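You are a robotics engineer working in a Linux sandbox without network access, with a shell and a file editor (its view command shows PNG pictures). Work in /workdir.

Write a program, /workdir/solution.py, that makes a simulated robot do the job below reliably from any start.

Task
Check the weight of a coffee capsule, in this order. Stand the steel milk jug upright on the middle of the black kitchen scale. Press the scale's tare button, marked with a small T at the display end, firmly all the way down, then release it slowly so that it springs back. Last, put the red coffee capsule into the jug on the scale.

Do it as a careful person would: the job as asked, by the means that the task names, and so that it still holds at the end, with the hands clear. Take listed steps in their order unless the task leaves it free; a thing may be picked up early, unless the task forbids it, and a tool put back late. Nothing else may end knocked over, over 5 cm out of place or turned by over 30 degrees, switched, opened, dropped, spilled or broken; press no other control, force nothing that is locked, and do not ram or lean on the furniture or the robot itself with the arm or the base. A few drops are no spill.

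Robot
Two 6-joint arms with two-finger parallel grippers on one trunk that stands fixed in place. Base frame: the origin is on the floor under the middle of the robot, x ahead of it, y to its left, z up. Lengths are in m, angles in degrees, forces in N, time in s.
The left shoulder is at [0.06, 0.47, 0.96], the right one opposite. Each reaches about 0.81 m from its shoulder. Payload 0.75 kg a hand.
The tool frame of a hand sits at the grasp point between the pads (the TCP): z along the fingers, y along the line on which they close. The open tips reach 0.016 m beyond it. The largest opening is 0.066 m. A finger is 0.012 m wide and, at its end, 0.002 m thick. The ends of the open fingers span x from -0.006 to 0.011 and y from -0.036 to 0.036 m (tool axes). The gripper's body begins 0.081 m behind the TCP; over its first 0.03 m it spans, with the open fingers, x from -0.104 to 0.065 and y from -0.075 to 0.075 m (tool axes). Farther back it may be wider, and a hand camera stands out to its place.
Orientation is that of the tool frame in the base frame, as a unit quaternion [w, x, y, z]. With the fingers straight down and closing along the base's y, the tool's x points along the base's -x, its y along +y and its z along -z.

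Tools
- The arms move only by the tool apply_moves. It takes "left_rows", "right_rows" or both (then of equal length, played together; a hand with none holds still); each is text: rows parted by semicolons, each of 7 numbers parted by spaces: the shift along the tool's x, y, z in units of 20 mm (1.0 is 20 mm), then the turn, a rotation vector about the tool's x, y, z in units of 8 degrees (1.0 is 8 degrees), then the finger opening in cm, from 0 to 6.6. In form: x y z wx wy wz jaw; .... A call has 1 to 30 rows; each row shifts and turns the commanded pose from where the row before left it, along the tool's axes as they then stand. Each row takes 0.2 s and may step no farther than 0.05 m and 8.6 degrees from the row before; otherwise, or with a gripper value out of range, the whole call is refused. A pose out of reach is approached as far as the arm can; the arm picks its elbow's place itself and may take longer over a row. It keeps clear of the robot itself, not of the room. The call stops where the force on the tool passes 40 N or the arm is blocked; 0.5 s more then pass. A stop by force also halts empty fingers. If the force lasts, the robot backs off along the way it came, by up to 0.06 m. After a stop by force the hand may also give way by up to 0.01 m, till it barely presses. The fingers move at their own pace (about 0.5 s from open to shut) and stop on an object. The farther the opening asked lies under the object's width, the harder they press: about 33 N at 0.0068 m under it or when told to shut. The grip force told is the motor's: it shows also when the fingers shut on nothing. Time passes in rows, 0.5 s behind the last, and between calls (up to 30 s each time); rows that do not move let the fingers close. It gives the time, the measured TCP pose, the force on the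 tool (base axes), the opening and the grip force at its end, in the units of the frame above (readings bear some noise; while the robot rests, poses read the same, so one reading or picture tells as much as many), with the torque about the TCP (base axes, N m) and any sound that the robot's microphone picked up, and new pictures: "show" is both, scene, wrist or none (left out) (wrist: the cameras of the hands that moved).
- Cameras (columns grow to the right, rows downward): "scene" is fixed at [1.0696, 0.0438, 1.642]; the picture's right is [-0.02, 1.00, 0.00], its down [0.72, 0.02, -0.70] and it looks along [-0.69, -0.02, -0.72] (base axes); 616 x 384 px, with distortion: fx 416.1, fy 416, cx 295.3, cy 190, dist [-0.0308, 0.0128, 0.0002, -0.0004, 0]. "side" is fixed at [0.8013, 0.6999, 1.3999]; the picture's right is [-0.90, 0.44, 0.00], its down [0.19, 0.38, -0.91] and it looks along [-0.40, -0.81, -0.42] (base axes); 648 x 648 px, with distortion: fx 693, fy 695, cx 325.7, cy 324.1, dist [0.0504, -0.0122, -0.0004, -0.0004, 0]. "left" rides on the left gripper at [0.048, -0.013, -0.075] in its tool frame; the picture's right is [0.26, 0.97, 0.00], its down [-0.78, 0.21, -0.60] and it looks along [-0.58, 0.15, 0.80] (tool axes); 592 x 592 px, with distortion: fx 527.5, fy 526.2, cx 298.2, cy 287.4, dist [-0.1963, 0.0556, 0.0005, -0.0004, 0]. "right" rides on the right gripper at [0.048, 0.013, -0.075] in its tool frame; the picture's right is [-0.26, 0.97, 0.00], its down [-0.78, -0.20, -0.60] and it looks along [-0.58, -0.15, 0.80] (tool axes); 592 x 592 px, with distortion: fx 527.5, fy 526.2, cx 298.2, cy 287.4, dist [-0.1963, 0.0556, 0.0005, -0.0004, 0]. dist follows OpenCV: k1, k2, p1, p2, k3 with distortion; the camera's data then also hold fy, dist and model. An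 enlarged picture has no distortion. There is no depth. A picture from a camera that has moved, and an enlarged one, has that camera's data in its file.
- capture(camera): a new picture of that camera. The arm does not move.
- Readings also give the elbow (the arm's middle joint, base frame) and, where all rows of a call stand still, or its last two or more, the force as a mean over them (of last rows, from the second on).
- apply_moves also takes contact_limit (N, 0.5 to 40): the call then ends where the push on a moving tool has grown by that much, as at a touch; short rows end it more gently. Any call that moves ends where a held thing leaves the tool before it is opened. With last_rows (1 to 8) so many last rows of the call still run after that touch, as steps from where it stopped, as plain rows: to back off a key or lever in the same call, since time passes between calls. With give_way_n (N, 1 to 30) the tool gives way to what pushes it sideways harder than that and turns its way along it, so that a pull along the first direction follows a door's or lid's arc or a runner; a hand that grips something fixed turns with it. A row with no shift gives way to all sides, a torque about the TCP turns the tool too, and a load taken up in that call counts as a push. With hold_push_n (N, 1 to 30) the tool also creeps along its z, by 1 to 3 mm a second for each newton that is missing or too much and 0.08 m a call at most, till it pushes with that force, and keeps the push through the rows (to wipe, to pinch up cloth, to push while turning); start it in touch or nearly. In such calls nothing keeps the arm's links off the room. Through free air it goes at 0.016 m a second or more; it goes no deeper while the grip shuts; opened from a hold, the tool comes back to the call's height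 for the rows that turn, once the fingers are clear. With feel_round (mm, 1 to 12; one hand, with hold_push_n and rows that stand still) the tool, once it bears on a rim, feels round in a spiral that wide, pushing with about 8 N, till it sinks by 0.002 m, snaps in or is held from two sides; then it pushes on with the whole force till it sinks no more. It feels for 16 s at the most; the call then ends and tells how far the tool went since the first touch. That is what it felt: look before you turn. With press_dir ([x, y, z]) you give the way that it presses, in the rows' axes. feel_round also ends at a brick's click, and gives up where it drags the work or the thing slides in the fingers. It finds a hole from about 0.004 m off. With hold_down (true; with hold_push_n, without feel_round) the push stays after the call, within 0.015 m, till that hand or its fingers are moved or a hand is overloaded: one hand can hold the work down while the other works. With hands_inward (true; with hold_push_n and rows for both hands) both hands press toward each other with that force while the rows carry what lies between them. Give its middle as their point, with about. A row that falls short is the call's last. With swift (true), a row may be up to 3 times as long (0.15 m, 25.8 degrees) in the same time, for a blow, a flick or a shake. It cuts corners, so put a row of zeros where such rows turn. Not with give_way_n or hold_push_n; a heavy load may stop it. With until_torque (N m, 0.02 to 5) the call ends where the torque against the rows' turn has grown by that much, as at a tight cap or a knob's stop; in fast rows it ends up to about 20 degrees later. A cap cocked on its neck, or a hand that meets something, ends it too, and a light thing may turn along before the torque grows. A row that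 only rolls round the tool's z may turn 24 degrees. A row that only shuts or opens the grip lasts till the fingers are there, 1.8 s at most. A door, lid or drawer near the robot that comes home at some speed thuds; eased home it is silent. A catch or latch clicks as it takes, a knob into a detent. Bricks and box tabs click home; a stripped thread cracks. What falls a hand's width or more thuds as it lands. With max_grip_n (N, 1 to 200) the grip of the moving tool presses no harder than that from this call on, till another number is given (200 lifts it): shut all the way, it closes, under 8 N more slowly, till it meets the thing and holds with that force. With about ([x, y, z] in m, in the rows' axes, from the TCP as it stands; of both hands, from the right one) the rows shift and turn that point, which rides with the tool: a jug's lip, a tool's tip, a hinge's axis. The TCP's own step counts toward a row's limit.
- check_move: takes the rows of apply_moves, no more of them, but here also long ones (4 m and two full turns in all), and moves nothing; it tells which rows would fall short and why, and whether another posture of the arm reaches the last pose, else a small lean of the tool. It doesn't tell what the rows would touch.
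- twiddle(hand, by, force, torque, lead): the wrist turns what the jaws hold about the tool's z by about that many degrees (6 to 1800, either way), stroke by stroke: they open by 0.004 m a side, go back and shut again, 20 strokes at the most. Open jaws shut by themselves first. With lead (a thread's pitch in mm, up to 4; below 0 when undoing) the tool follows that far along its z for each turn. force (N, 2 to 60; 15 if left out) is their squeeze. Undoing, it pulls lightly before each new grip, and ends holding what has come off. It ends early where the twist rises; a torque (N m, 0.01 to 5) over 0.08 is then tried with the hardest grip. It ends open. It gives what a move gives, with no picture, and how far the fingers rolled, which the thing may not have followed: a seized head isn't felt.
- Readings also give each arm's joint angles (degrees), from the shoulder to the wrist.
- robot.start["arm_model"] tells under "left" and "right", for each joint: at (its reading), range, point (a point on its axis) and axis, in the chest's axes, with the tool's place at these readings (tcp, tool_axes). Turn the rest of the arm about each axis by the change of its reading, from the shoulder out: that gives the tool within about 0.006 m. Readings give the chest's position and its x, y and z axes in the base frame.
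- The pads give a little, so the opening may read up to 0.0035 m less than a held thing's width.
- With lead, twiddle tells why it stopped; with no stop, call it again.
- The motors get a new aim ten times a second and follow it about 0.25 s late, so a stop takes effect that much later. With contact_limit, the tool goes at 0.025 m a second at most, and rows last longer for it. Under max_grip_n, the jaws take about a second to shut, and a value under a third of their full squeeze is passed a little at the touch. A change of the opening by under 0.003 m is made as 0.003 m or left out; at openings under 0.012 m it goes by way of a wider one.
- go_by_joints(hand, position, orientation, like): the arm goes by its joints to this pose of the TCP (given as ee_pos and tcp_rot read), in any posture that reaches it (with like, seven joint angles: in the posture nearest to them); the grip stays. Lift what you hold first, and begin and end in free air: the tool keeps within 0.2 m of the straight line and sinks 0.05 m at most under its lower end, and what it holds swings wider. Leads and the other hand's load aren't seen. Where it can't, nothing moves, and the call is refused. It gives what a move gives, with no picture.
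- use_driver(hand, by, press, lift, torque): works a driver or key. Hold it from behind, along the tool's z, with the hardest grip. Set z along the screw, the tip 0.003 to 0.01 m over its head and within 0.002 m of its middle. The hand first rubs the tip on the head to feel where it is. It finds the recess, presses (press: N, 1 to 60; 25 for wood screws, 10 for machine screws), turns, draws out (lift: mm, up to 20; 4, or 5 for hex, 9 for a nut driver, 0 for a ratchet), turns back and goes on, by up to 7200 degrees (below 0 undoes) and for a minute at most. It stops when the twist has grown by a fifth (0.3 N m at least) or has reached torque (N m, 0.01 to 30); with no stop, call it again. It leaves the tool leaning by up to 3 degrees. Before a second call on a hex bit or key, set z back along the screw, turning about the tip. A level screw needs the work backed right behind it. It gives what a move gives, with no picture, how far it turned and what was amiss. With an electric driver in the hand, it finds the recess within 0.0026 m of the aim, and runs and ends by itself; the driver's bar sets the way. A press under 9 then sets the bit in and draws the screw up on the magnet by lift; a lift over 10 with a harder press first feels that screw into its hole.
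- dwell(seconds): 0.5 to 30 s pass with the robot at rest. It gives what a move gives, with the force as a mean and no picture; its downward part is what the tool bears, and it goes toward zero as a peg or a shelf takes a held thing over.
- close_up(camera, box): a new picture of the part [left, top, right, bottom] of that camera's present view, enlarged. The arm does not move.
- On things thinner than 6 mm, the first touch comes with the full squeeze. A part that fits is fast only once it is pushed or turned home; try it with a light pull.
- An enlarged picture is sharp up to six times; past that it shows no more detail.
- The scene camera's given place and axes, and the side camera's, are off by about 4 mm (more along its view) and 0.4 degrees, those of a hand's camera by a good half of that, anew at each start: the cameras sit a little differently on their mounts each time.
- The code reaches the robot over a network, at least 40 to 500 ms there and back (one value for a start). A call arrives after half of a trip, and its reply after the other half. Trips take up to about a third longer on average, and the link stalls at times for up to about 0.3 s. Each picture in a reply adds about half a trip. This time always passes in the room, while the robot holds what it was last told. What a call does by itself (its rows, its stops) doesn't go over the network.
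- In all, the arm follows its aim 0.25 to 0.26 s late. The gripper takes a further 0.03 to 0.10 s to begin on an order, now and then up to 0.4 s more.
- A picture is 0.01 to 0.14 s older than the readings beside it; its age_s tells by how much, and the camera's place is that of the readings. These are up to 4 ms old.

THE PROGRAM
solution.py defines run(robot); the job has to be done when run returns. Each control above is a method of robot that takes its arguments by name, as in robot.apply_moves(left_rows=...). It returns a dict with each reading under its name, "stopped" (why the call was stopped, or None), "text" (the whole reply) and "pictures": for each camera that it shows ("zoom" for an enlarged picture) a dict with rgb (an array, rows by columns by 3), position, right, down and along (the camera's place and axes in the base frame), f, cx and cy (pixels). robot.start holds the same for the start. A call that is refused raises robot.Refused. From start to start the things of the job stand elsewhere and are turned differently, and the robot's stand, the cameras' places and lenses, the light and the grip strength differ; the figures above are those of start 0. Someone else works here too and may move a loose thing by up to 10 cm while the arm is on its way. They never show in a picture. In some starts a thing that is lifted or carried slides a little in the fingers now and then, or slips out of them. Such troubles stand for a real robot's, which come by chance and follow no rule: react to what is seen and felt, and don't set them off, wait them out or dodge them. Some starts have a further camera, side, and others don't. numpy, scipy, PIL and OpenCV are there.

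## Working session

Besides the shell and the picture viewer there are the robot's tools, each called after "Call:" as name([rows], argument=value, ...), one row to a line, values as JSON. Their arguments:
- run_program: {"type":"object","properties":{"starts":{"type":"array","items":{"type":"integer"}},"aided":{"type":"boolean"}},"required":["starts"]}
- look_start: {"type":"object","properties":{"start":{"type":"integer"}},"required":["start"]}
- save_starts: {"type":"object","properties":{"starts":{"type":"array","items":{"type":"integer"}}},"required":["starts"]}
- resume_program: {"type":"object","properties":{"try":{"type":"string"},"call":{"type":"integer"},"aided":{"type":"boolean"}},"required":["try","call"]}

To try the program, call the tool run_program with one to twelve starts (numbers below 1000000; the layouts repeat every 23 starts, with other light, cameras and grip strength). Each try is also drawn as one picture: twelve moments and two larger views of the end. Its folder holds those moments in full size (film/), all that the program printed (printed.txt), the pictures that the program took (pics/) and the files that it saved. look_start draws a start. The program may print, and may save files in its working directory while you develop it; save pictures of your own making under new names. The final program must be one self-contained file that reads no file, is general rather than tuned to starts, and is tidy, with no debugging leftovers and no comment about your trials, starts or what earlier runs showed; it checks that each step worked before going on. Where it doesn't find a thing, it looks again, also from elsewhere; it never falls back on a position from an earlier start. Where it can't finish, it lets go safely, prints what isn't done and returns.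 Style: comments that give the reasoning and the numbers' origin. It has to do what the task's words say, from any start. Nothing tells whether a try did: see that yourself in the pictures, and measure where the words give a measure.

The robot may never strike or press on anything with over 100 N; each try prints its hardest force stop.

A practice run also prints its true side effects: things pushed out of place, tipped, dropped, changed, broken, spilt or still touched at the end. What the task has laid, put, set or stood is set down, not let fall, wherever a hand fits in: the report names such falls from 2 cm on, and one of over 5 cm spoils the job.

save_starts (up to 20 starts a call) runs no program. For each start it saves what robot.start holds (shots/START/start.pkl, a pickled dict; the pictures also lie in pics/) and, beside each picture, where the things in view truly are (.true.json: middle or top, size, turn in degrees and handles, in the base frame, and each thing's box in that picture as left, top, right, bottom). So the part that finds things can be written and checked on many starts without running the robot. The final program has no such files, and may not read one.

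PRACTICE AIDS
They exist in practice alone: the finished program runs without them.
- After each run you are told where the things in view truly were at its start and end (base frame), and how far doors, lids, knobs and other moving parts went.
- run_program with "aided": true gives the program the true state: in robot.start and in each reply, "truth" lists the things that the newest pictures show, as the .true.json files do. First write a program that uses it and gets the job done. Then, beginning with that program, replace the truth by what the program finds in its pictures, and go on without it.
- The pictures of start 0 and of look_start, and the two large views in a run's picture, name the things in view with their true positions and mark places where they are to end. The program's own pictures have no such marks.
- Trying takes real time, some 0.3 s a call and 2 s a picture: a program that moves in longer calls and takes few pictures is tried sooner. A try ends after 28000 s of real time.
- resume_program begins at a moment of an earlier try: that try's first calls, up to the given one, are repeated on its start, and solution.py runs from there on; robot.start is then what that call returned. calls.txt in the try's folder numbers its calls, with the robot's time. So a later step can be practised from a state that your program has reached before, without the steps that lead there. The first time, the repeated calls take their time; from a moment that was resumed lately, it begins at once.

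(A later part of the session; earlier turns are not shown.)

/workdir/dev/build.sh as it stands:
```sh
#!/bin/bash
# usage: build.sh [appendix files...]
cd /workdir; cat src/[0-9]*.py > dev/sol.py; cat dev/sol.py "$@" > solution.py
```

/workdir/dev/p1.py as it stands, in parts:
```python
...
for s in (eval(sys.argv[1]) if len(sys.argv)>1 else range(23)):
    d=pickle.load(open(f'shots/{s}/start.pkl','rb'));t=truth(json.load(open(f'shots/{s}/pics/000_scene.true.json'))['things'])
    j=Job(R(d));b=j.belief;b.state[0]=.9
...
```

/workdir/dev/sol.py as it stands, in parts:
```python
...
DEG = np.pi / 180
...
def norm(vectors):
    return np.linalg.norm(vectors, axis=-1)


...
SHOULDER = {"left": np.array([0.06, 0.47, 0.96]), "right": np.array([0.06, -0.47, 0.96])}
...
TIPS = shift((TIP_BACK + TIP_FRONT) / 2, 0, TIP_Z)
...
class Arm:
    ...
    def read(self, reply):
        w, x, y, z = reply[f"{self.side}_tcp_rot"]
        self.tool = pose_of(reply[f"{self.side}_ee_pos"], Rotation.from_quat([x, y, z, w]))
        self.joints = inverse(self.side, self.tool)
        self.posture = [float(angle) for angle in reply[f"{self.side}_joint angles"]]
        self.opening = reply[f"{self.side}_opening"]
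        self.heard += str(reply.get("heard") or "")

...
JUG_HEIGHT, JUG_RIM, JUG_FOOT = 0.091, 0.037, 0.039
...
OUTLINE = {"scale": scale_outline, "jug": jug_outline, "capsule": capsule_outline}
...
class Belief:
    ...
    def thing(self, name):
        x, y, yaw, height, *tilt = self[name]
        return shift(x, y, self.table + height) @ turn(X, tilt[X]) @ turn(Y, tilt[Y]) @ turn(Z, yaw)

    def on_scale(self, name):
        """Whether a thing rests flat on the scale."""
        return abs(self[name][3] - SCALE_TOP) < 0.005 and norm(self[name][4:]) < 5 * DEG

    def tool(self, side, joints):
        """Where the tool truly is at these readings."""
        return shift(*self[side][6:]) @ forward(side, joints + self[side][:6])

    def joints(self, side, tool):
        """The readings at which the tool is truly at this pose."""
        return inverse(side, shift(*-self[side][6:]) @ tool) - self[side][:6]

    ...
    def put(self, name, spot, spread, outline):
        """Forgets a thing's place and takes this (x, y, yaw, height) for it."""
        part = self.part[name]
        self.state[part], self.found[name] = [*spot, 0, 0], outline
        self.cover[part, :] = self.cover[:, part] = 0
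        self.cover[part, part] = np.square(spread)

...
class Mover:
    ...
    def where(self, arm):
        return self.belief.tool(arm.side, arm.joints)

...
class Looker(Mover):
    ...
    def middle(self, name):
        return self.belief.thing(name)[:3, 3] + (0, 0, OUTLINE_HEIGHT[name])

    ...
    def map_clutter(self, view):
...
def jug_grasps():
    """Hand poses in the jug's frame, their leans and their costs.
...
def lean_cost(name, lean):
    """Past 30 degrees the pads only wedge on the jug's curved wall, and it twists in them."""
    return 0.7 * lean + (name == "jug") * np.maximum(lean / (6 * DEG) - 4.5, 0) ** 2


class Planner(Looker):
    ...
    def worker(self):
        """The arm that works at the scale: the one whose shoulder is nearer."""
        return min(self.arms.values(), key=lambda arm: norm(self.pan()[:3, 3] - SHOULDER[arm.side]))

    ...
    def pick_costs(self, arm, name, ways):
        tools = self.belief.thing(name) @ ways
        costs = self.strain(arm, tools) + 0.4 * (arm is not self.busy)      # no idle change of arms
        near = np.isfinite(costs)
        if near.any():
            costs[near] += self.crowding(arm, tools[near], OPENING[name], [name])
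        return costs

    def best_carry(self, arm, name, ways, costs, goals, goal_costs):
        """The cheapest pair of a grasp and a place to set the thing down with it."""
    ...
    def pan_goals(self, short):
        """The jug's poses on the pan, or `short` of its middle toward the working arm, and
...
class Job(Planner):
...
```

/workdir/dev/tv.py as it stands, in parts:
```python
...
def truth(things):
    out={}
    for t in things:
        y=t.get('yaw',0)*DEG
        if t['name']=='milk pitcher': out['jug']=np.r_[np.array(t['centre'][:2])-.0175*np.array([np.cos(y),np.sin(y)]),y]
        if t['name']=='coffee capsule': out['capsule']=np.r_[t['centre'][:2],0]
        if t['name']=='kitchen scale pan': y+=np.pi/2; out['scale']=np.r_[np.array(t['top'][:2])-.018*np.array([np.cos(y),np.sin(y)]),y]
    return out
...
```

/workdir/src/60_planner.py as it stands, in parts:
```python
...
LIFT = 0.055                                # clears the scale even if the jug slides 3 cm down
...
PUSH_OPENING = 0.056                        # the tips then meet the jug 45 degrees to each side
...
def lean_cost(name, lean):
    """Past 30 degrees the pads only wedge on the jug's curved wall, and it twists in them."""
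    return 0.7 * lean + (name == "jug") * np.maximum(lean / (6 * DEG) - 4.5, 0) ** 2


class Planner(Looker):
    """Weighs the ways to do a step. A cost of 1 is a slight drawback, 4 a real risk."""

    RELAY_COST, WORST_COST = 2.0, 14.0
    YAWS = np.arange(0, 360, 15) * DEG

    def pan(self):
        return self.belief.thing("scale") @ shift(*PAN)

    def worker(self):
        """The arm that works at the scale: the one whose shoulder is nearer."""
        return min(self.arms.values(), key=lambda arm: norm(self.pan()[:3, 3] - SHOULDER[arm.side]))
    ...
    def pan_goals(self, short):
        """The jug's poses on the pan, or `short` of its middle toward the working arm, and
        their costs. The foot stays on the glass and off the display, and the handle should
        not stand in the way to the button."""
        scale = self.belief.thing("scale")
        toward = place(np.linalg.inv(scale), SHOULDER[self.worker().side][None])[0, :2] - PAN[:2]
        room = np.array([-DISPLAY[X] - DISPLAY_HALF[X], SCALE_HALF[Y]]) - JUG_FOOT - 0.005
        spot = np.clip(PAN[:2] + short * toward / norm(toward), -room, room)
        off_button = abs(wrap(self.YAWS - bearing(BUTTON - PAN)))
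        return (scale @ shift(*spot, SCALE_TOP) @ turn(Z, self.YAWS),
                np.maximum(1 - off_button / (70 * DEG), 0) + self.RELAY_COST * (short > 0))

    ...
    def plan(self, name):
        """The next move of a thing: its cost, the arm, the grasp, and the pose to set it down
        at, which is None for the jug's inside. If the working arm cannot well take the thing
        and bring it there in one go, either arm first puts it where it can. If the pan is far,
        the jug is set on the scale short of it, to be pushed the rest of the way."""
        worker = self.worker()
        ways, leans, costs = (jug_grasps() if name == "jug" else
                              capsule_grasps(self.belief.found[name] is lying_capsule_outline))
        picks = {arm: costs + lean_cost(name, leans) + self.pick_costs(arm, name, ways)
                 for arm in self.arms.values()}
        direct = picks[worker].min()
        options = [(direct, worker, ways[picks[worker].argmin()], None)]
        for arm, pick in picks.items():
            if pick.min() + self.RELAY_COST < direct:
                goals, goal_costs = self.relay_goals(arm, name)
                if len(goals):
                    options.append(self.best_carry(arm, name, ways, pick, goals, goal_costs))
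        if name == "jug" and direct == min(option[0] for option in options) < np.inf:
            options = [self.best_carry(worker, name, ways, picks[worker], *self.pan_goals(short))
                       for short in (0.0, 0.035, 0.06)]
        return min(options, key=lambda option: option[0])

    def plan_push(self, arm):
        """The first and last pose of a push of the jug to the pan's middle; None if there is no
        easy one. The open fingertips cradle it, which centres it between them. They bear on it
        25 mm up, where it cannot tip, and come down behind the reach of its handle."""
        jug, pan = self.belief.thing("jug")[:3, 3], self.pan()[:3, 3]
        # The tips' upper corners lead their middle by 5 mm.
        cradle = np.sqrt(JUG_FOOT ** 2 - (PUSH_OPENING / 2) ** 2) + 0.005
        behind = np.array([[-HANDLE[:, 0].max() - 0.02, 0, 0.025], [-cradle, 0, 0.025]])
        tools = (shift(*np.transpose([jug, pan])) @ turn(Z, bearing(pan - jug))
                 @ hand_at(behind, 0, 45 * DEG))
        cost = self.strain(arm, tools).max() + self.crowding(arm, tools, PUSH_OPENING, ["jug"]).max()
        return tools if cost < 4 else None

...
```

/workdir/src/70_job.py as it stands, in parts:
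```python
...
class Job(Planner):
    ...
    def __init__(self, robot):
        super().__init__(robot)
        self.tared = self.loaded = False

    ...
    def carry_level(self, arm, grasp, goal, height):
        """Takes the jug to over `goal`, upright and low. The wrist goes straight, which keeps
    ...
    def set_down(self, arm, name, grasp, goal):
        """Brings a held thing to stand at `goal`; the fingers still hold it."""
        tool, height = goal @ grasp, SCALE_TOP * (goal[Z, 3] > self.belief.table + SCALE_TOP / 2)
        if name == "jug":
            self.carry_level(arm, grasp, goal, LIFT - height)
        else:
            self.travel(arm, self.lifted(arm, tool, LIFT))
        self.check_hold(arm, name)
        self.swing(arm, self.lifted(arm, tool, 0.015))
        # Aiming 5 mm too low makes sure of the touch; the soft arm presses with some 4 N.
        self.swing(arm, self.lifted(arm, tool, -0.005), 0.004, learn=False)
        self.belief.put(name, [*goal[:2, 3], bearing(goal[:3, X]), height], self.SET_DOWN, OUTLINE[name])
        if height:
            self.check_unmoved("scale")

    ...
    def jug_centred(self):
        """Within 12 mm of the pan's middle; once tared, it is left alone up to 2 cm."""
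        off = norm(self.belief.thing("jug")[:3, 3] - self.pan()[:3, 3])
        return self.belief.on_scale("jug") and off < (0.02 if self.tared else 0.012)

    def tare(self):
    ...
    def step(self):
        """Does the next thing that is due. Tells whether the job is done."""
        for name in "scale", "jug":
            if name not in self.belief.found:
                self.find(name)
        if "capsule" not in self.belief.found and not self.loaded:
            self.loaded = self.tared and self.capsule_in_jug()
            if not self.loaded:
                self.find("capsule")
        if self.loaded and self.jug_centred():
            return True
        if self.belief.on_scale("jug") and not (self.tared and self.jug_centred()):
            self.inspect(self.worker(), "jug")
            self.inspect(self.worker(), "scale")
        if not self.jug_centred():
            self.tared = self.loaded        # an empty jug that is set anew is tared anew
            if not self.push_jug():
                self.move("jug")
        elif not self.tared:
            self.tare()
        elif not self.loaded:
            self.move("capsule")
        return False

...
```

```bash
cd /workdir; python3 - <<'EOF'
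import re
p='src/60_planner.py'; s=open(p).read()
s=s.replace('''np.maximum(lean / (6 * DEG) - 4.5, 0) ** 2''','''np.maximum(lean / (10 * DEG) - 3, 0) ** 2''')
s=s.replace("RELAY_COST, WORST_COST = 2.0, 14.0","RELAY_COST, PUSH_COST, WORST_COST = 2.0, 4.0, 14.0")
s=s.replace("+ self.RELAY_COST * (short > 0))","+ self.PUSH_COST * (short > 0))")
open(p,'w').write(s)
p='src/70_job.py'; s=open(p).read()
s=s.replace('''        if name == "jug":
            self.carry_level(arm, grasp, goal, LIFT - height)
''','''        if name == "jug":
            # Pinched at one side, it hangs askew by 4 degrees, with its foot 4.5 mm nearer the hand.
            tool[:2, 3] -= 0.0045 * (tool @ TIPS - goal)[:2, 3] / JUG_RIM
            self.carry_level(arm, grasp, goal, LIFT - height)
''')
s=s.replace('''        """Within 12 mm of the pan's middle; once tared, it is left alone up to 2 cm."""
        off = norm(self.belief.thing("jug")[:3, 3] - self.pan()[:3, 3])
        return self.belief.on_scale("jug") and off < (0.02 if self.tared else 0.012)
''','''        """Within 12 mm of the pan's middle. Once it has been corrected or the scale tared,
        up to 2 cm, half the radius of its foot, is not worth the risk of another touch."""
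        off = norm(self.belief.thing("jug")[:3, 3] - self.pan()[:3, 3])
        return self.belief.on_scale("jug") and off < (0.02 if self.corrected or self.tared else 0.012)
''')
s=s.replace("self.tared = self.loaded = False","self.corrected = self.tared = self.loaded = False")
s=s.replace('''            self.tared = self.loaded        # an empty jug that is set anew is tared anew
''','''            self.corrected = self.belief.on_scale("jug")
            self.tared = self.loaded        # an empty jug that is set anew is tared anew
''')
open(p,'w').write(s)
EOF
dev/build.sh dev/dbg.py; cd dev; head -20 tv.py; cd ..; PYTHONPATH=$PYTHONPATH:dev OMP_NUM_THREADS=1 timeout 500 python3 -u dev/p1.py 2>&1 | cut -c1-330
```

```text
import sys,pickle,json,time; sys.path.insert(0,'/workdir/dev')
from sol import *
np.set_printoptions(linewidth=200,suppress=True,precision=2)
def truth(things):
    out={}
    for t in things:
        y=t.get('yaw',0)*DEG
        if t['name']=='milk pitcher': out['jug']=np.r_[np.array(t['centre'][:2])-.0175*np.array([np.cos(y),np.sin(y)]),y]
        if t['name']=='coffee capsule': out['capsule']=np.r_[t['centre'][:2],0]
        if t['name']=='kitchen scale pan': y+=np.pi/2; out['scale']=np.r_[np.array(t['top'][:2])-.018*np.array([np.cos(y),np.sin(y)]),y]
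    return out
def err(b,n,t): d=b[n]-t[n]; return np.array([d[0]*1000,d[1]*1000,0 if n=='capsule' else wrap(d[2])/DEG])
def draw(v,b,names,im=None):
    im=np.uint8(v.rgb*(0.5+0.5*v.visible[...,None])) if im is None else im
    for n in names:
        if n not in b.found: continue
        T=np.linalg.inv(b.camera(v))@b.thing(n)
        for e in b.found[n](np.linalg.inv(T)[:3,3]):
            for u in v.project(place(T,e[1])):
                if abs(u).max()<3000: cv2.circle(im,tuple(int(a) for a in np.round(u*8)),10,(0,255,0),-1,shift=3)
0 3.1s | jug c3.3 left [lean40 bend32 roll24 gap49] -> [0.67 0.18] yaw -30 [lean40 bend34 roll18 gap67] press lean25 bend48 roll0 gap30 | capsule c2.9 left [lean50 bend29 roll5 gap10] -> drop [lean50 bend48 roll-0 gap-6] tips z -2
1 1.5s | jug c3.7 left [lean45 bend47 roll71 gap50] -> [0.63 0.08] yaw -75 [lean45 bend36 roll29 gap68] press lean30 bend43 roll0 gap27 | capsule c3.5 left [lean50 bend31 roll-20 gap6] -> drop [lean50 bend42 roll-0 gap-6] tips z -2
2 3.8s | jug c3.4 right [lean15 bend70 roll-75 gap47] -> [ 0.4  -0.02] yaw -60 [lean15 bend51 roll-49 gap47] | jug c5.2 left [lean35 bend64 roll2 gap49] -> [0.57 0.07] yaw -60 [lean35 bend40 roll27 gap67] | jug c4.9 left [lean35 bend40 roll27 gap67] -> [0.57 0.07] yaw -60 [lean35 bend40 roll27 gap67] | jug c4.9 left [lean35 bend
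3 1.4s | jug c2.1 left [lean40 bend39 roll-19 gap49] -> [0.55 0.08] yaw -30 [lean40 bend50 roll25 gap67] press lean20 bend50 roll-0 gap18 | capsule c3.6 right [lean25 bend41 roll-53 gap20] -> [ 0.48 -0.08] yaw -45 [lean25 bend64 roll11 gap19] | capsule c1.3 left [lean40 bend36 roll5 gap17] -> drop [lean35 bend47 roll0 gap-10] ti
4 0.9s | jug c0.7 left [lean25 bend64 roll-15 gap48] -> [0.59 0.23] yaw 135 [lean25 bend52 roll23 gap66] press lean10 bend61 roll-17 gap23 | capsule c1.0 left [lean25 bend48 roll62 gap12] -> drop [lean25 bend48 roll0 gap-12] tips z -10
5 0.9s | jug c1.5 left [lean35 bend44 roll-49 gap49] -> [0.63 0.2 ] yaw 150 [lean35 bend42 roll55 gap67] press lean15 bend51 roll0 gap18 | capsule c0.1 left [lean5 bend52 roll-45 gap20] -> drop [lean35 bend45 roll0 gap-10] tips z -7
6 1.0s | jug c0.5 left [lean10 bend55 roll-20 gap47] -> [0.54 0.28] yaw -30 [lean10 bend52 roll13 gap65] press lean10 bend84 roll-17 gap24 | capsule c1.1 left [lean15 bend46 roll40 gap12] -> drop [lean10 bend54 roll-0 gap-15] tips z -18
7 0.8s | jug c2.8 left [lean40 bend36 roll-24 gap49] -> [0.63 0.12] yaw 150 [lean40 bend37 roll2 gap67] press lean25 bend45 roll-20 gap28 | capsule c0.2 left [lean15 bend48 roll-53 gap21] -> drop [lean45 bend44 roll-0 gap-7] tips z -4
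8 0.7s | jug c3.7 left [lean45 bend45 roll37 gap50] -> [0.69 0.18] yaw 105 [lean45 bend37 roll29 gap68] press lean25 bend43 roll0 gap31 | capsule c5.9 left [lean50 bend28 roll9 gap0] -> drop [lean50 bend43 roll0 gap-6] tips z -2
9 1.1s | jug c1.0 left [lean30 bend39 roll-41 gap48] -> [0.49 0.08] yaw 0 [lean30 bend60 roll2 gap66] press lean15 bend56 roll-35 gap21 | capsule c1.1 left [lean35 bend57 roll90 gap12] -> drop [lean25 bend51 roll0 gap-12] tips z -10
10 0.9s | jug c0.8 left [lean25 bend62 roll-52 gap48] -> [0.56 0.18] yaw 135 [lean25 bend45 roll23 gap66] press lean10 bend59 roll-17 gap18 | capsule c4.5 left [lean40 bend42 roll-48 gap0] -> drop [lean25 bend51 roll0 gap-12] tips z -10
11 1.3s | jug c1.6 left [lean35 bend34 roll-13 gap49] -> [0.52 0.08] yaw 120 [lean35 bend47 roll34 gap67] press lean15 bend49 roll-17 gap18 | capsule c4.1 left [lean50 bend34 roll-3 gap3] -> drop [lean30 bend48 roll-0 gap-11] tips z -9
12 1.4s | jug c3.4 right [lean20 bend56 roll-85 gap48] -> [ 0.4  -0.01] yaw 135 [lean20 bend51 roll-57 gap59] | jug c3.8 left [lean45 bend70 roll-50 gap50] -> [0.69 0.18] yaw 135 [lean45 bend33 roll13 gap68] press lean30 bend49 roll-0 gap39 | capsule c0.4 left [lean30 bend43 roll5 gap43] -> drop [lean55 bend47 roll0 gap-4] tips 
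13 1.0s | jug c0.8 left [lean30 bend68 roll-98 gap48] -> [0.63 0.24] yaw 15 [lean30 bend47 roll-44 gap66] press lean10 bend54 roll-17 gap25 | capsule c0.3 left [lean25 bend45 roll-6 gap42] -> drop [lean30 bend46 roll-0 gap-11] tips z -9
14 1.4s | jug c3.4 left [lean40 bend38 roll-30 gap49] -> [0.63 0.08] yaw 0 [lean40 bend28 roll-17 gap67] press lean30 bend45 roll0 gap22 | capsule c5.6 right [lean45 bend37 roll-27 gap9] -> [0.42 0.07] yaw -30 [lean45 bend49 roll65 gap33] | capsule c0.5 left [lean5 bend49 roll2 gap21] -> drop [lean50 bend44 roll-0 gap-6] tips z 
15 1.2s | jug c3.4 right [lean30 bend46 roll-48 gap48] -> [0.41 0.04] yaw 105 [lean30 bend46 roll-48 gap75] | jug c4.0 left [lean45 bend85 roll1 gap72] -> [0.69 0.18] yaw 120 [lean45 bend32 roll21 gap68] press lean30 bend48 roll0 gap39 | capsule c2.4 left [lean45 bend33 roll22 gap9] -> drop [lean55 bend46 roll0 gap-4] tips z -0
16 0.9s | jug c1.3 left [lean35 bend43 roll56 gap49] -> [0.55 0.13] yaw -75 [lean35 bend60 roll-6 gap67] press lean10 bend49 roll-33 gap27 | capsule c0.8 left [lean0 bend52 roll143 gap11] -> drop [lean25 bend44 roll-0 gap-12] tips z -10
17 2.1s | jug c4.8 right [lean20 bend94 roll7 gap48] -> [ 0.46 -0.04] yaw -75 [lean20 bend47 roll-41 gap44] | jug c0.9 left [lean30 bend39 roll27 gap49] -> [0.56 0.13] yaw -75 [lean30 bend47 roll50 gap66] press lean15 bend53 roll-18 gap22 | capsule c0.2 left [lean15 bend45 roll-19 gap21] -> drop [lean30 bend47 roll-0 gap-11] tip
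18 1.1s | jug c0.7 left [lean25 bend44 roll19 gap48] -> [0.47 0.18] yaw -75 [lean25 bend78 roll37 gap66] press lean10 bend79 roll-34 gap24 | capsule c0.3 left [lean5 bend52 roll40 gap15] -> drop [lean10 bend58 roll0 gap-15] tips z -18
19 0.8s | jug c0.5 left [lean10 bend51 roll-4 gap47] -> [0.5  0.33] yaw 135 [lean10 bend64 roll35 gap65] press lean15 bend76 roll-54 gap20 | capsule c0.4 left [lean20 bend40 roll30 gap28] -> drop [lean0 bend59 roll0 gap-15] tips z -20
20 0.8s | jug c0.7 left [lean20 bend89 roll62 gap48] -> [0.57 0.23] yaw 105 [lean20 bend51 roll55 gap66] press lean10 bend67 roll-17 gap22 | capsule c0.2 left [lean15 bend47 roll17 gap32] -> drop [lean20 bend48 roll-0 gap-13] tips z -12
21 1.0s | jug c2.7 left [lean40 bend45 roll-2 gap49] -> [0.63 0.09] yaw -60 [lean40 bend32 roll20 gap67] press lean30 bend48 roll0 gap28 | capsule c6.2 right [lean45 bend28 roll-56 gap11] -> [0.42 0.07] yaw -45 [lean45 bend53 roll61 gap26] | capsule c0.5 left [lean5 bend49 roll-13 gap20] -> drop [lean50 bend46 roll0 gap-6] tips 
22 1.3s | jug c1.7 left [lean35 bend34 roll23 gap49] -> [0.51 0.08] yaw 90 [lean35 bend55 roll64 gap67] press lean15 bend51 roll-35 gap28 | capsule c3.6 right [lean15 bend43 roll-46 gap16] -> [ 0.48 -0.08] yaw -30 [lean15 bend50 roll-9 gap18] | capsule c1.8 left [lean45 bend43 roll-26 gap11] -> drop [lean25 bend45 roll-0 gap-12]
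```

```bash
cd /workdir; cat > dev/p2.py <<'EOF'
from tv import *
class R:
    Refused=ValueError
    def __init__(s,d): s.start=d
for s in (2,25):
    d=pickle.load(open(f'shots/{s}/start.pkl','rb'));t=truth(json.load(open(f'shots/{s}/pics/000_scene.true.json'))['things'])
    j=Job(R(d));b=j.belief;b.state[0]=.9
    for n in('scale','jug','capsule'): b.put(n,[*t[n],0],[.003,.003,.02,0,0,0],OUTLINE[n])
    b.put('jug',[.4,-.02,-60*DEG,0],[.003,.003,.02,0,0,0],jug_outline)
    for v in j.fixed_views.values(): j.map_clutter(v)
    arm=j.worker()
    ways,leans,costs=jug_grasps()
    pick=costs+lean_cost('jug',leans)+j.pick_costs(arm,'jug',ways)
    print(s,j.pan()[:3,3]*1000,norm(j.pan()[:2,3]-SHOULDER['left'][:2]))
    for L in (35,40,45,50):
      for short in (0,.006,.01):
        p=np.where(abs(leans/DEG-L)<1,pick,np.inf)
        c,_,g,goal=j.best_carry(arm,'jug',ways,p,*j.pan_goals(short))
        print(L,short,round(c-4*(short>0),2),b.joints('left',goal@g)/DEG)
EOF
PYTHONPATH=$PYTHONPATH:dev OMP_NUM_THREADS=1 timeout 500 python3 -u dev/p2.py
```

```text
2 [616.  30. 918.] 0.7090387859630812
35 0 inf [-47.8  -16.63 -66.    46.17 127.39 -54.99]
35 0.006 inf [-47.88 -15.18 -63.31  45.53 126.57 -56.15]
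35 0.01 inf [-47.93 -14.22 -61.53  45.13 126.02 -56.9 ]
40 0 inf [-48.89 -16.63 -64.49  50.85 124.03 -54.05]
40 0.006 inf [-48.98 -15.19 -61.81  50.25 123.29 -55.25]
40 0.01 6.27 [-38.11  27.75  16.81 -12.13  62.71  18.72]
45 0 5.51 [-39.03  29.91  23.17  -9.74  52.67  13.74]
45 0.006 4.49 [-39.04  32.5   28.03 -10.04  50.43  14.23]
45 0.01 4.1 [-39.05  34.02  30.85 -10.23  49.15  14.53]
50 0 5.53 [-38.81  34.56  34.3  -12.96  41.53  17.02]
50 0.006 5.25 [-38.81  36.47  37.79 -13.37  39.99  17.56]
50 0.01 5.13 [-38.82  37.66  39.96 -13.64  39.05  17.91]
25 [616.  30. 918.] 0.7090387859630812
35 0 inf [-47.8  -16.63 -66.    46.17 127.39 -54.99]
35 0.006 inf [-47.88 -15.18 -63.31  45.53 126.57 -56.15]
35 0.01 inf [-47.93 -14.22 -61.53  45.13 126.02 -56.9 ]
40 0 inf [-48.89 -16.63 -64.49  50.85 124.03 -54.05]
40 0.006 inf [-48.98 -15.19 -61.81  50.25 123.29 -55.25]
40 0.01 6.27 [-38.11  27.75  16.81 -12.13  62.71  18.72]
45 0 5.51 [-39.03  29.91  23.17  -9.74  52.67  13.74]
45 0.006 4.49 [-39.04  32.5   28.03 -10.04  50.43  14.23]
45 0.01 4.1 [-39.05  34.02  30.85 -10.23  49.15  14.53]
50 0 5.53 [-38.81  34.56  34.3  -12.96  41.53  17.02]
50 0.006 5.25 [-38.81  36.47  37.79 -13.37  39.99  17.56]
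50 0.01 5.13 [-38.82  37.66  39.96 -13.64  39.05  17.91]
```

```bash
cd /workdir; python3 - <<'EOF'
p='src/60_planner.py'; s=open(p).read()
s=s.replace("RELAY_COST, PUSH_COST, WORST_COST = 2.0, 4.0, 14.0","RELAY_COST, PUSH_COST, WORST_COST = 2.0, 5.0, 14.0")
s=s.replace('''            options = [self.best_carry(worker, name, ways, picks[worker], *self.pan_goals(short))
                       for short in (0.0, 0.035, 0.06)]
''','''            options = [self.best_carry(worker, name, ways, picks[worker], *self.pan_goals(short))
                       for short in ([0.0] if self.belief.on_scale("jug") else [0.0, 0.035, 0.06])]
''')
s=s.replace('''        # The tips' upper corners lead their middle by 5 mm.
        cradle = np.sqrt(JUG_FOOT ** 2 - (PUSH_OPENING / 2) ** 2) + 0.005
''','''        # The tips' upper corners lead their middle by 5 mm; the arm gives by 3 mm as it pushes.
        cradle = np.sqrt(JUG_FOOT ** 2 - (PUSH_OPENING / 2) ** 2) + 0.005 - 0.003
''')
open(p,'w').write(s)
EOF
dev/build.sh dev/dbg.py; cat > dev/sum.sh <<'EOF'
#!/bin/bash
# usage: sum.sh prefix
cd /workdir; for d in $(ls -d runs/$1_* | sort -t t -k3 -n); do echo "== $d $(tail -1 $d/printed.txt) $(grep END $d/debug.txt)"; grep -E "TROUBLE|TARE|PLAN_PUSH|STOP|REFUSED|SOUND.*(thud|crack)" $d/debug.txt | cut -c1-150; done
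EOF
chmod +x dev/sum.sh
```

```text
(no output)
```

Call:
run_program(starts=[46,47,48,49,50,51,52,53,54,55,56,58], aided=true)

```text
start 46: the program ran to its end; ended at 249 s after 141 calls; force stops 0; side effects: none; picture: runs/021_start46/film.png
truly, at the start (base frame, m): milk pitcher middle [0.426, -0.132, 0.945], turned -67.0 degrees; kitchen scale pan top [0.673, 0.18, 0.918], turned -90.0 degrees; kitchen scale tare button middle [0.569, 0.125, 0.919], slid to -0.0 (shut 0.0, open 0.002); coffee capsule middle [0.556, -0.076, 0.913], turned 91.0 degrees
truly, at the end (base frame, m): milk pitcher middle [0.684, 0.164, 0.963], turned -59.0 degrees; kitchen scale pan top [0.673, 0.18, 0.918], turned -90.0 degrees; kitchen scale tare button middle [0.569, 0.125, 0.919], slid to -0.0 (shut 0.0, open 0.002); coffee capsule middle [0.671, 0.174, 0.936], turned 108.0 degrees
truly, parts that move: kitchen scale tare button slides from 0 (shut) to 2 (open) mm: -0 at the start, -0 to 2 on the way, -0 at the end
Trouble: the left arm stopped in row 6 (left hand): the held thing left the tool; the commanded pose is now the measured one.
Trouble: the jug has been moved.
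Trouble: the jug has been moved.
Done.

start 47: the program ran to its end; ended at 150 s after 88 calls; force stops 0; side effects: none; picture: runs/021_start47/film.png
truly, at the start (base frame, m): milk pitcher middle [0.313, -0.128, 0.945], turned -135.0 degrees; kitchen scale pan top [0.628, 0.078, 0.918], turned -90.0 degrees; kitchen scale tare button middle [0.524, 0.023, 0.919], slid to -0.0 (shut 0.0, open 0.002); coffee capsule middle [0.541, -0.082, 0.913], turned -24.0 degrees; kitchen scale middle [0.61, 0.078, 0.909], turned -90.0 degrees; saucer middle [0.62, -0.222, 0.91], turned -90.0 degrees
truly, at the end (base frame, m): milk pitcher middle [0.639, 0.064, 0.963], turned -58.0 degrees; kitchen scale pan top [0.628, 0.078, 0.918], turned -90.0 degrees; kitchen scale tare button middle [0.524, 0.023, 0.919], slid to -0.0 (shut 0.0, open 0.002); coffee capsule middle [0.63, 0.077, 0.935], turned -16.0 degrees; teaspoon middle [0.62, -0.48, 0.907], turned -6.0 degrees
truly, parts that move: kitchen scale tare button slides from 0 (shut) to 2 (open) mm: -0 at the start, -0 to 2 on the way, -0 at the end
Trouble: the jug has been moved.
Done.

start 48: the program ran to its end; ended at 214 s after 118 calls; force stops 0; side effects: none; picture: runs/021_start48/film.png
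truly, at the start (base frame, m): milk pitcher middle [0.452, -0.164, 0.945], turned -52.0 degrees; kitchen scale pan top [0.616, 0.03, 0.918], turned -90.0 degrees; kitchen scale tare button middle [0.512, -0.025, 0.919], slid to -0.0 (shut 0.0, open 0.002); coffee capsule middle [0.666, -0.11, 0.913], turned -135.0 degrees
truly, at the end (base frame, m): milk pitcher middle [0.627, 0.003, 0.963], turned -69.0 degrees; kitchen scale pan top [0.616, 0.03, 0.918], turned -90.0 degrees; kitchen scale tare button middle [0.512, -0.025, 0.919], slid to -0.0 (shut 0.0, open 0.002); coffee capsule middle [0.618, 0.022, 0.935], turned -50.0 degrees
truly, parts that move: kitchen scale tare button slides from 0 (shut) to 2 (open) mm: -0 at the start, -0 to 0.3 on the way, -0 at the end
Done.

start 49: the program ran to its end; ended at 199 s after 107 calls; force stops 0; side effects: none; picture: runs/021_start49/film.png
truly, at the start (base frame, m): milk pitcher middle [0.365, -0.148, 0.945], turned -30.0 degrees; kitchen scale pan top [0.551, 0.08, 0.918], turned -90.0 degrees; kitchen scale tare button middle [0.447, 0.025, 0.919], slid to -0.0 (shut 0.0, open 0.002); coffee capsule middle [0.541, -0.098, 0.913], turned -130.0 degrees; saucer middle [0.543, -0.22, 0.91], turned -90.0 degrees; kitchen scale middle [0.533, 0.08, 0.909], turned -90.0 degrees
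truly, at the end (base frame, m): milk pitcher middle [0.569, 0.07, 0.963], turned -29.0 degrees; kitchen scale pan top [0.551, 0.08, 0.918], turned -90.0 degrees; kitchen scale tare button middle [0.447, 0.025, 0.919], slid to -0.0 (shut 0.0, open 0.002); coffee capsule middle [0.553, 0.079, 0.935], turned -164.0 degrees; saucer middle [0.543, -0.22, 0.91], turned -90.0 degrees; teaspoon middle [0.62, -0.38, 0.907], turned -6.0 degrees
truly, parts that move: kitchen scale tare button slides from 0 (shut) to 2 (open) mm: -0 at the start, -0 to 2 on the way, -0 at the end
Trouble: the jug has been moved.
Done.

start 50: the program ran to its end; ended at 137 s after 81 calls; force stops 0; side effects: none; picture: runs/021_start50/film.png
truly, at the start (base frame, m): milk pitcher middle [0.398, 0.062, 0.945], turned 137.0 degrees; kitchen scale pan top [0.594, 0.23, 0.918], turned -90.0 degrees; kitchen scale tare button middle [0.49, 0.175, 0.919], slid to -0.0 (shut 0.0, open 0.002); coffee capsule middle [0.503, 0.085, 0.913], turned -62.0 degrees; kitchen scale middle [0.576, 0.23, 0.909], turned -90.0 degrees
truly, at the end (base frame, m): milk pitcher middle [0.587, 0.236, 0.963], turned 130.0 degrees; kitchen scale pan top [0.594, 0.23, 0.918], turned -90.0 degrees; kitchen scale tare button middle [0.49, 0.175, 0.919], slid to -0.0 (shut 0.0, open 0.002); coffee capsule middle [0.598, 0.211, 0.936], turned -126.0 degrees; kitchen scale middle [0.576, 0.23, 0.909], turned -90.0 degrees
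truly, parts that move: kitchen scale tare button slides from 0 (shut) to 2 (open) mm: -0 at the start, -0 to 2 on the way, -0 at the end
Done.

start 51: the program ran to its end; ended at 213 s after 110 calls; force stops 0; side effects: none; picture: runs/021_start51/film.png
truly, at the start (base frame, m): milk pitcher middle [0.386, -0.026, 0.945], turned -163.0 degrees; kitchen scale pan top [0.628, 0.197, 0.918], turned -90.0 degrees; kitchen scale tare button middle [0.524, 0.142, 0.919], slid to -0.0 (shut 0.0, open 0.002); coffee capsule middle [0.445, 0.106, 0.913], turned 42.0 degrees; kitchen scale middle [0.61, 0.197, 0.909], turned -90.0 degrees
truly, at the end (base frame, m): milk pitcher middle [0.576, 0.193, 0.963], turned -161.0 degrees; kitchen scale pan top [0.628, 0.197, 0.918], turned -90.0 degrees; kitchen scale tare button middle [0.524, 0.142, 0.919], slid to -0.0 (shut 0.0, open 0.002); coffee capsule middle [0.445, 0.106, 0.913], turned 42.0 degrees
truly, parts that move: kitchen scale tare button slides from 0 (shut) to 2 (open) mm: -0 at the start, -0 to -0 on the way, -0 at the end
Trouble: the tare button did not click.
Trouble: the tare button did not click.
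Trouble: something holds the left hand back.
Trouble: the tare button did not click.
Trouble: the tare button did not click.
Not done: the scale is not tared; the capsule is not in the jug.

start 52: the program ran to its end; ended at 116 s after 77 calls; force stops 0; side effects: none; picture: runs/021_start52/film.png
truly, at the start (base frame, m): milk pitcher middle [0.355, 0.006, 0.945], turned -36.0 degrees; kitchen scale pan top [0.537, 0.28, 0.918], turned -90.0 degrees; kitchen scale tare button middle [0.433, 0.225, 0.919], slid to -0.0 (shut 0.0, open 0.002); coffee capsule middle [0.531, 0.138, 0.913], turned -20.0 degrees; kitchen scale middle [0.519, 0.28, 0.909], turned -90.0 degrees; saucer middle [0.529, -0.02, 0.91], turned -90.0 degrees
truly, at the end (base frame, m): milk pitcher middle [0.552, 0.269, 0.963], turned -31.0 degrees; kitchen scale pan top [0.537, 0.28, 0.918], turned -90.0 degrees; kitchen scale tare button middle [0.433, 0.225, 0.919], slid to -0.0 (shut 0.0, open 0.002); coffee capsule middle [0.527, 0.27, 0.936], turned 137.0 degrees; kitchen scale middle [0.519, 0.28, 0.909], turned -90.0 degrees
truly, parts that move: kitchen scale tare button slides from 0 (shut) to 2 (open) mm: -0 at the start, -0 to 2 on the way, -0 at the end
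Done.

start 53: the program ran to its end; ended at 129 s after 77 calls; force stops 0; side effects: none; picture: runs/021_start53/film.png
truly, at the start (base frame, m): milk pitcher middle [0.362, -0.122, 0.945], turned 136.0 degrees; kitchen scale pan top [0.628, 0.117, 0.918], turned -90.0 degrees; kitchen scale tare button middle [0.524, 0.062, 0.919], slid to -0.0 (shut 0.0, open 0.002); coffee capsule middle [0.45, 0.063, 0.913], turned 159.0 degrees
truly, at the end (base frame, m): milk pitcher middle [0.619, 0.124, 0.963], turned 150.0 degrees; kitchen scale pan top [0.628, 0.117, 0.918], turned -90.0 degrees; kitchen scale tare button middle [0.524, 0.062, 0.919], slid to -0.0 (shut 0.0, open 0.002); coffee capsule middle [0.629, 0.118, 0.936], turned 39.0 degrees; teaspoon middle [0.62, -0.38, 0.907], turned -6.0 degrees
truly, parts that move: kitchen scale tare button slides from 0 (shut) to 2 (open) mm: -0 at the start, -0 to 2 on the way, -0 at the end
Done.

start 54: the program ran to its end; ended at 121 s after 77 calls; force stops 0; side effects: none; picture: runs/021_start54/film.png
truly, at the start (base frame, m): milk pitcher middle [0.427, -0.088, 0.945], turned 69.0 degrees; kitchen scale pan top [0.685, 0.18, 0.918], turned -90.0 degrees; kitchen scale tare button middle [0.581, 0.125, 0.919], slid to -0.0 (shut 0.0, open 0.002); coffee capsule middle [0.656, 0.035, 0.913], turned -68.0 degrees
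truly, at the end (base frame, m): milk pitcher middle [0.694, 0.196, 0.963], turned 74.0 degrees; kitchen scale pan top [0.685, 0.18, 0.918], turned -90.0 degrees; kitchen scale tare button middle [0.581, 0.125, 0.919], slid to -0.0 (shut 0.0, open 0.002); coffee capsule middle [0.704, 0.181, 0.936], turned 105.0 degrees
truly, parts that move: kitchen scale tare button slides from 0 (shut) to 2 (open) mm: -0 at the start, -0 to 2 on the way, -0 at the end
Done.

start 55: the program ran to its end; ended at 138 s after 79 calls; force stops 0; side effects: none; picture: runs/021_start55/film.png
truly, at the start (base frame, m): milk pitcher middle [0.311, -0.12, 0.945], turned 6.0 degrees; kitchen scale pan top [0.487, 0.08, 0.918], turned -90.0 degrees; kitchen scale tare button middle [0.383, 0.025, 0.919], slid to -0.0 (shut 0.0, open 0.002); coffee capsule middle [0.312, -0.021, 0.913], turned 47.0 degrees; kitchen scale middle [0.469, 0.08, 0.909], turned -90.0 degrees; saucer middle [0.479, -0.22, 0.91], turned -90.0 degrees
truly, at the end (base frame, m): milk pitcher middle [0.508, 0.077, 0.963], turned 6.0 degrees; kitchen scale pan top [0.487, 0.08, 0.918], turned -90.0 degrees; kitchen scale tare button middle [0.383, 0.025, 0.919], slid to -0.0 (shut 0.0, open 0.002); coffee capsule middle [0.493, 0.07, 0.935], turned 14.0 degrees; saucer middle [0.479, -0.22, 0.91], turned -90.0 degrees; teaspoon middle [0.62, -0.38, 0.907], turned -6.0 degrees
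truly, parts that move: kitchen scale tare button slides from 0 (shut) to 2 (open) mm: -0 at the start, -0 to 2 on the way, -0 at the end
Done.

start 56: the program ran to its end; ended at 142 s after 85 calls; force stops 0; side effects: none; picture: runs/021_start56/film.png
truly, at the start (base frame, m): milk pitcher middle [0.361, 0.011, 0.945], turned 167.0 degrees; kitchen scale pan top [0.562, 0.18, 0.918], turned -90.0 degrees; kitchen scale tare button middle [0.458, 0.125, 0.919], slid to -0.0 (shut 0.0, open 0.002); coffee capsule middle [0.58, 0.056, 0.913], turned -58.0 degrees; kitchen scale middle [0.544, 0.18, 0.909], turned -90.0 degrees
truly, at the end (base frame, m): milk pitcher middle [0.555, 0.188, 0.963], turned 129.0 degrees; kitchen scale pan top [0.562, 0.18, 0.918], turned -90.0 degrees; kitchen scale tare button middle [0.458, 0.125, 0.919], slid to -0.0 (shut 0.0, open 0.002); coffee capsule middle [0.558, 0.178, 0.936], turned -135.0 degrees
truly, parts that move: kitchen scale tare button slides from 0 (shut) to 2 (open) mm: -0 at the start, -0 to 2 on the way, -0 at the end
Trouble: the capsule has been moved.
Done.

start 58: the program ran to its end; ended at 162 s after 92 calls; force stops 0; side effects: none; picture: runs/021_start58/film.png
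truly, at the start (base frame, m): milk pitcher middle [0.459, -0.115, 0.945], turned 146.0 degrees; kitchen scale pan top [0.692, 0.18, 0.918], turned -90.0 degrees; kitchen scale tare button middle [0.588, 0.125, 0.919], slid to -0.0 (shut 0.0, open 0.002); coffee capsule middle [0.506, 0.001, 0.913], turned 61.0 degrees
truly, at the end (base frame, m): milk pitcher middle [0.687, 0.19, 0.963], turned 125.0 degrees; kitchen scale pan top [0.692, 0.18, 0.918], turned -90.0 degrees; kitchen scale tare button middle [0.588, 0.125, 0.919], slid to -0.0 (shut 0.0, open 0.002); coffee capsule middle [0.694, 0.164, 0.936], turned 56.0 degrees
truly, parts that move: kitchen scale tare button slides from 0 (shut) to 2 (open) mm: -0 at the start, -0 to 2 on the way, -0 at the end
Done.
```

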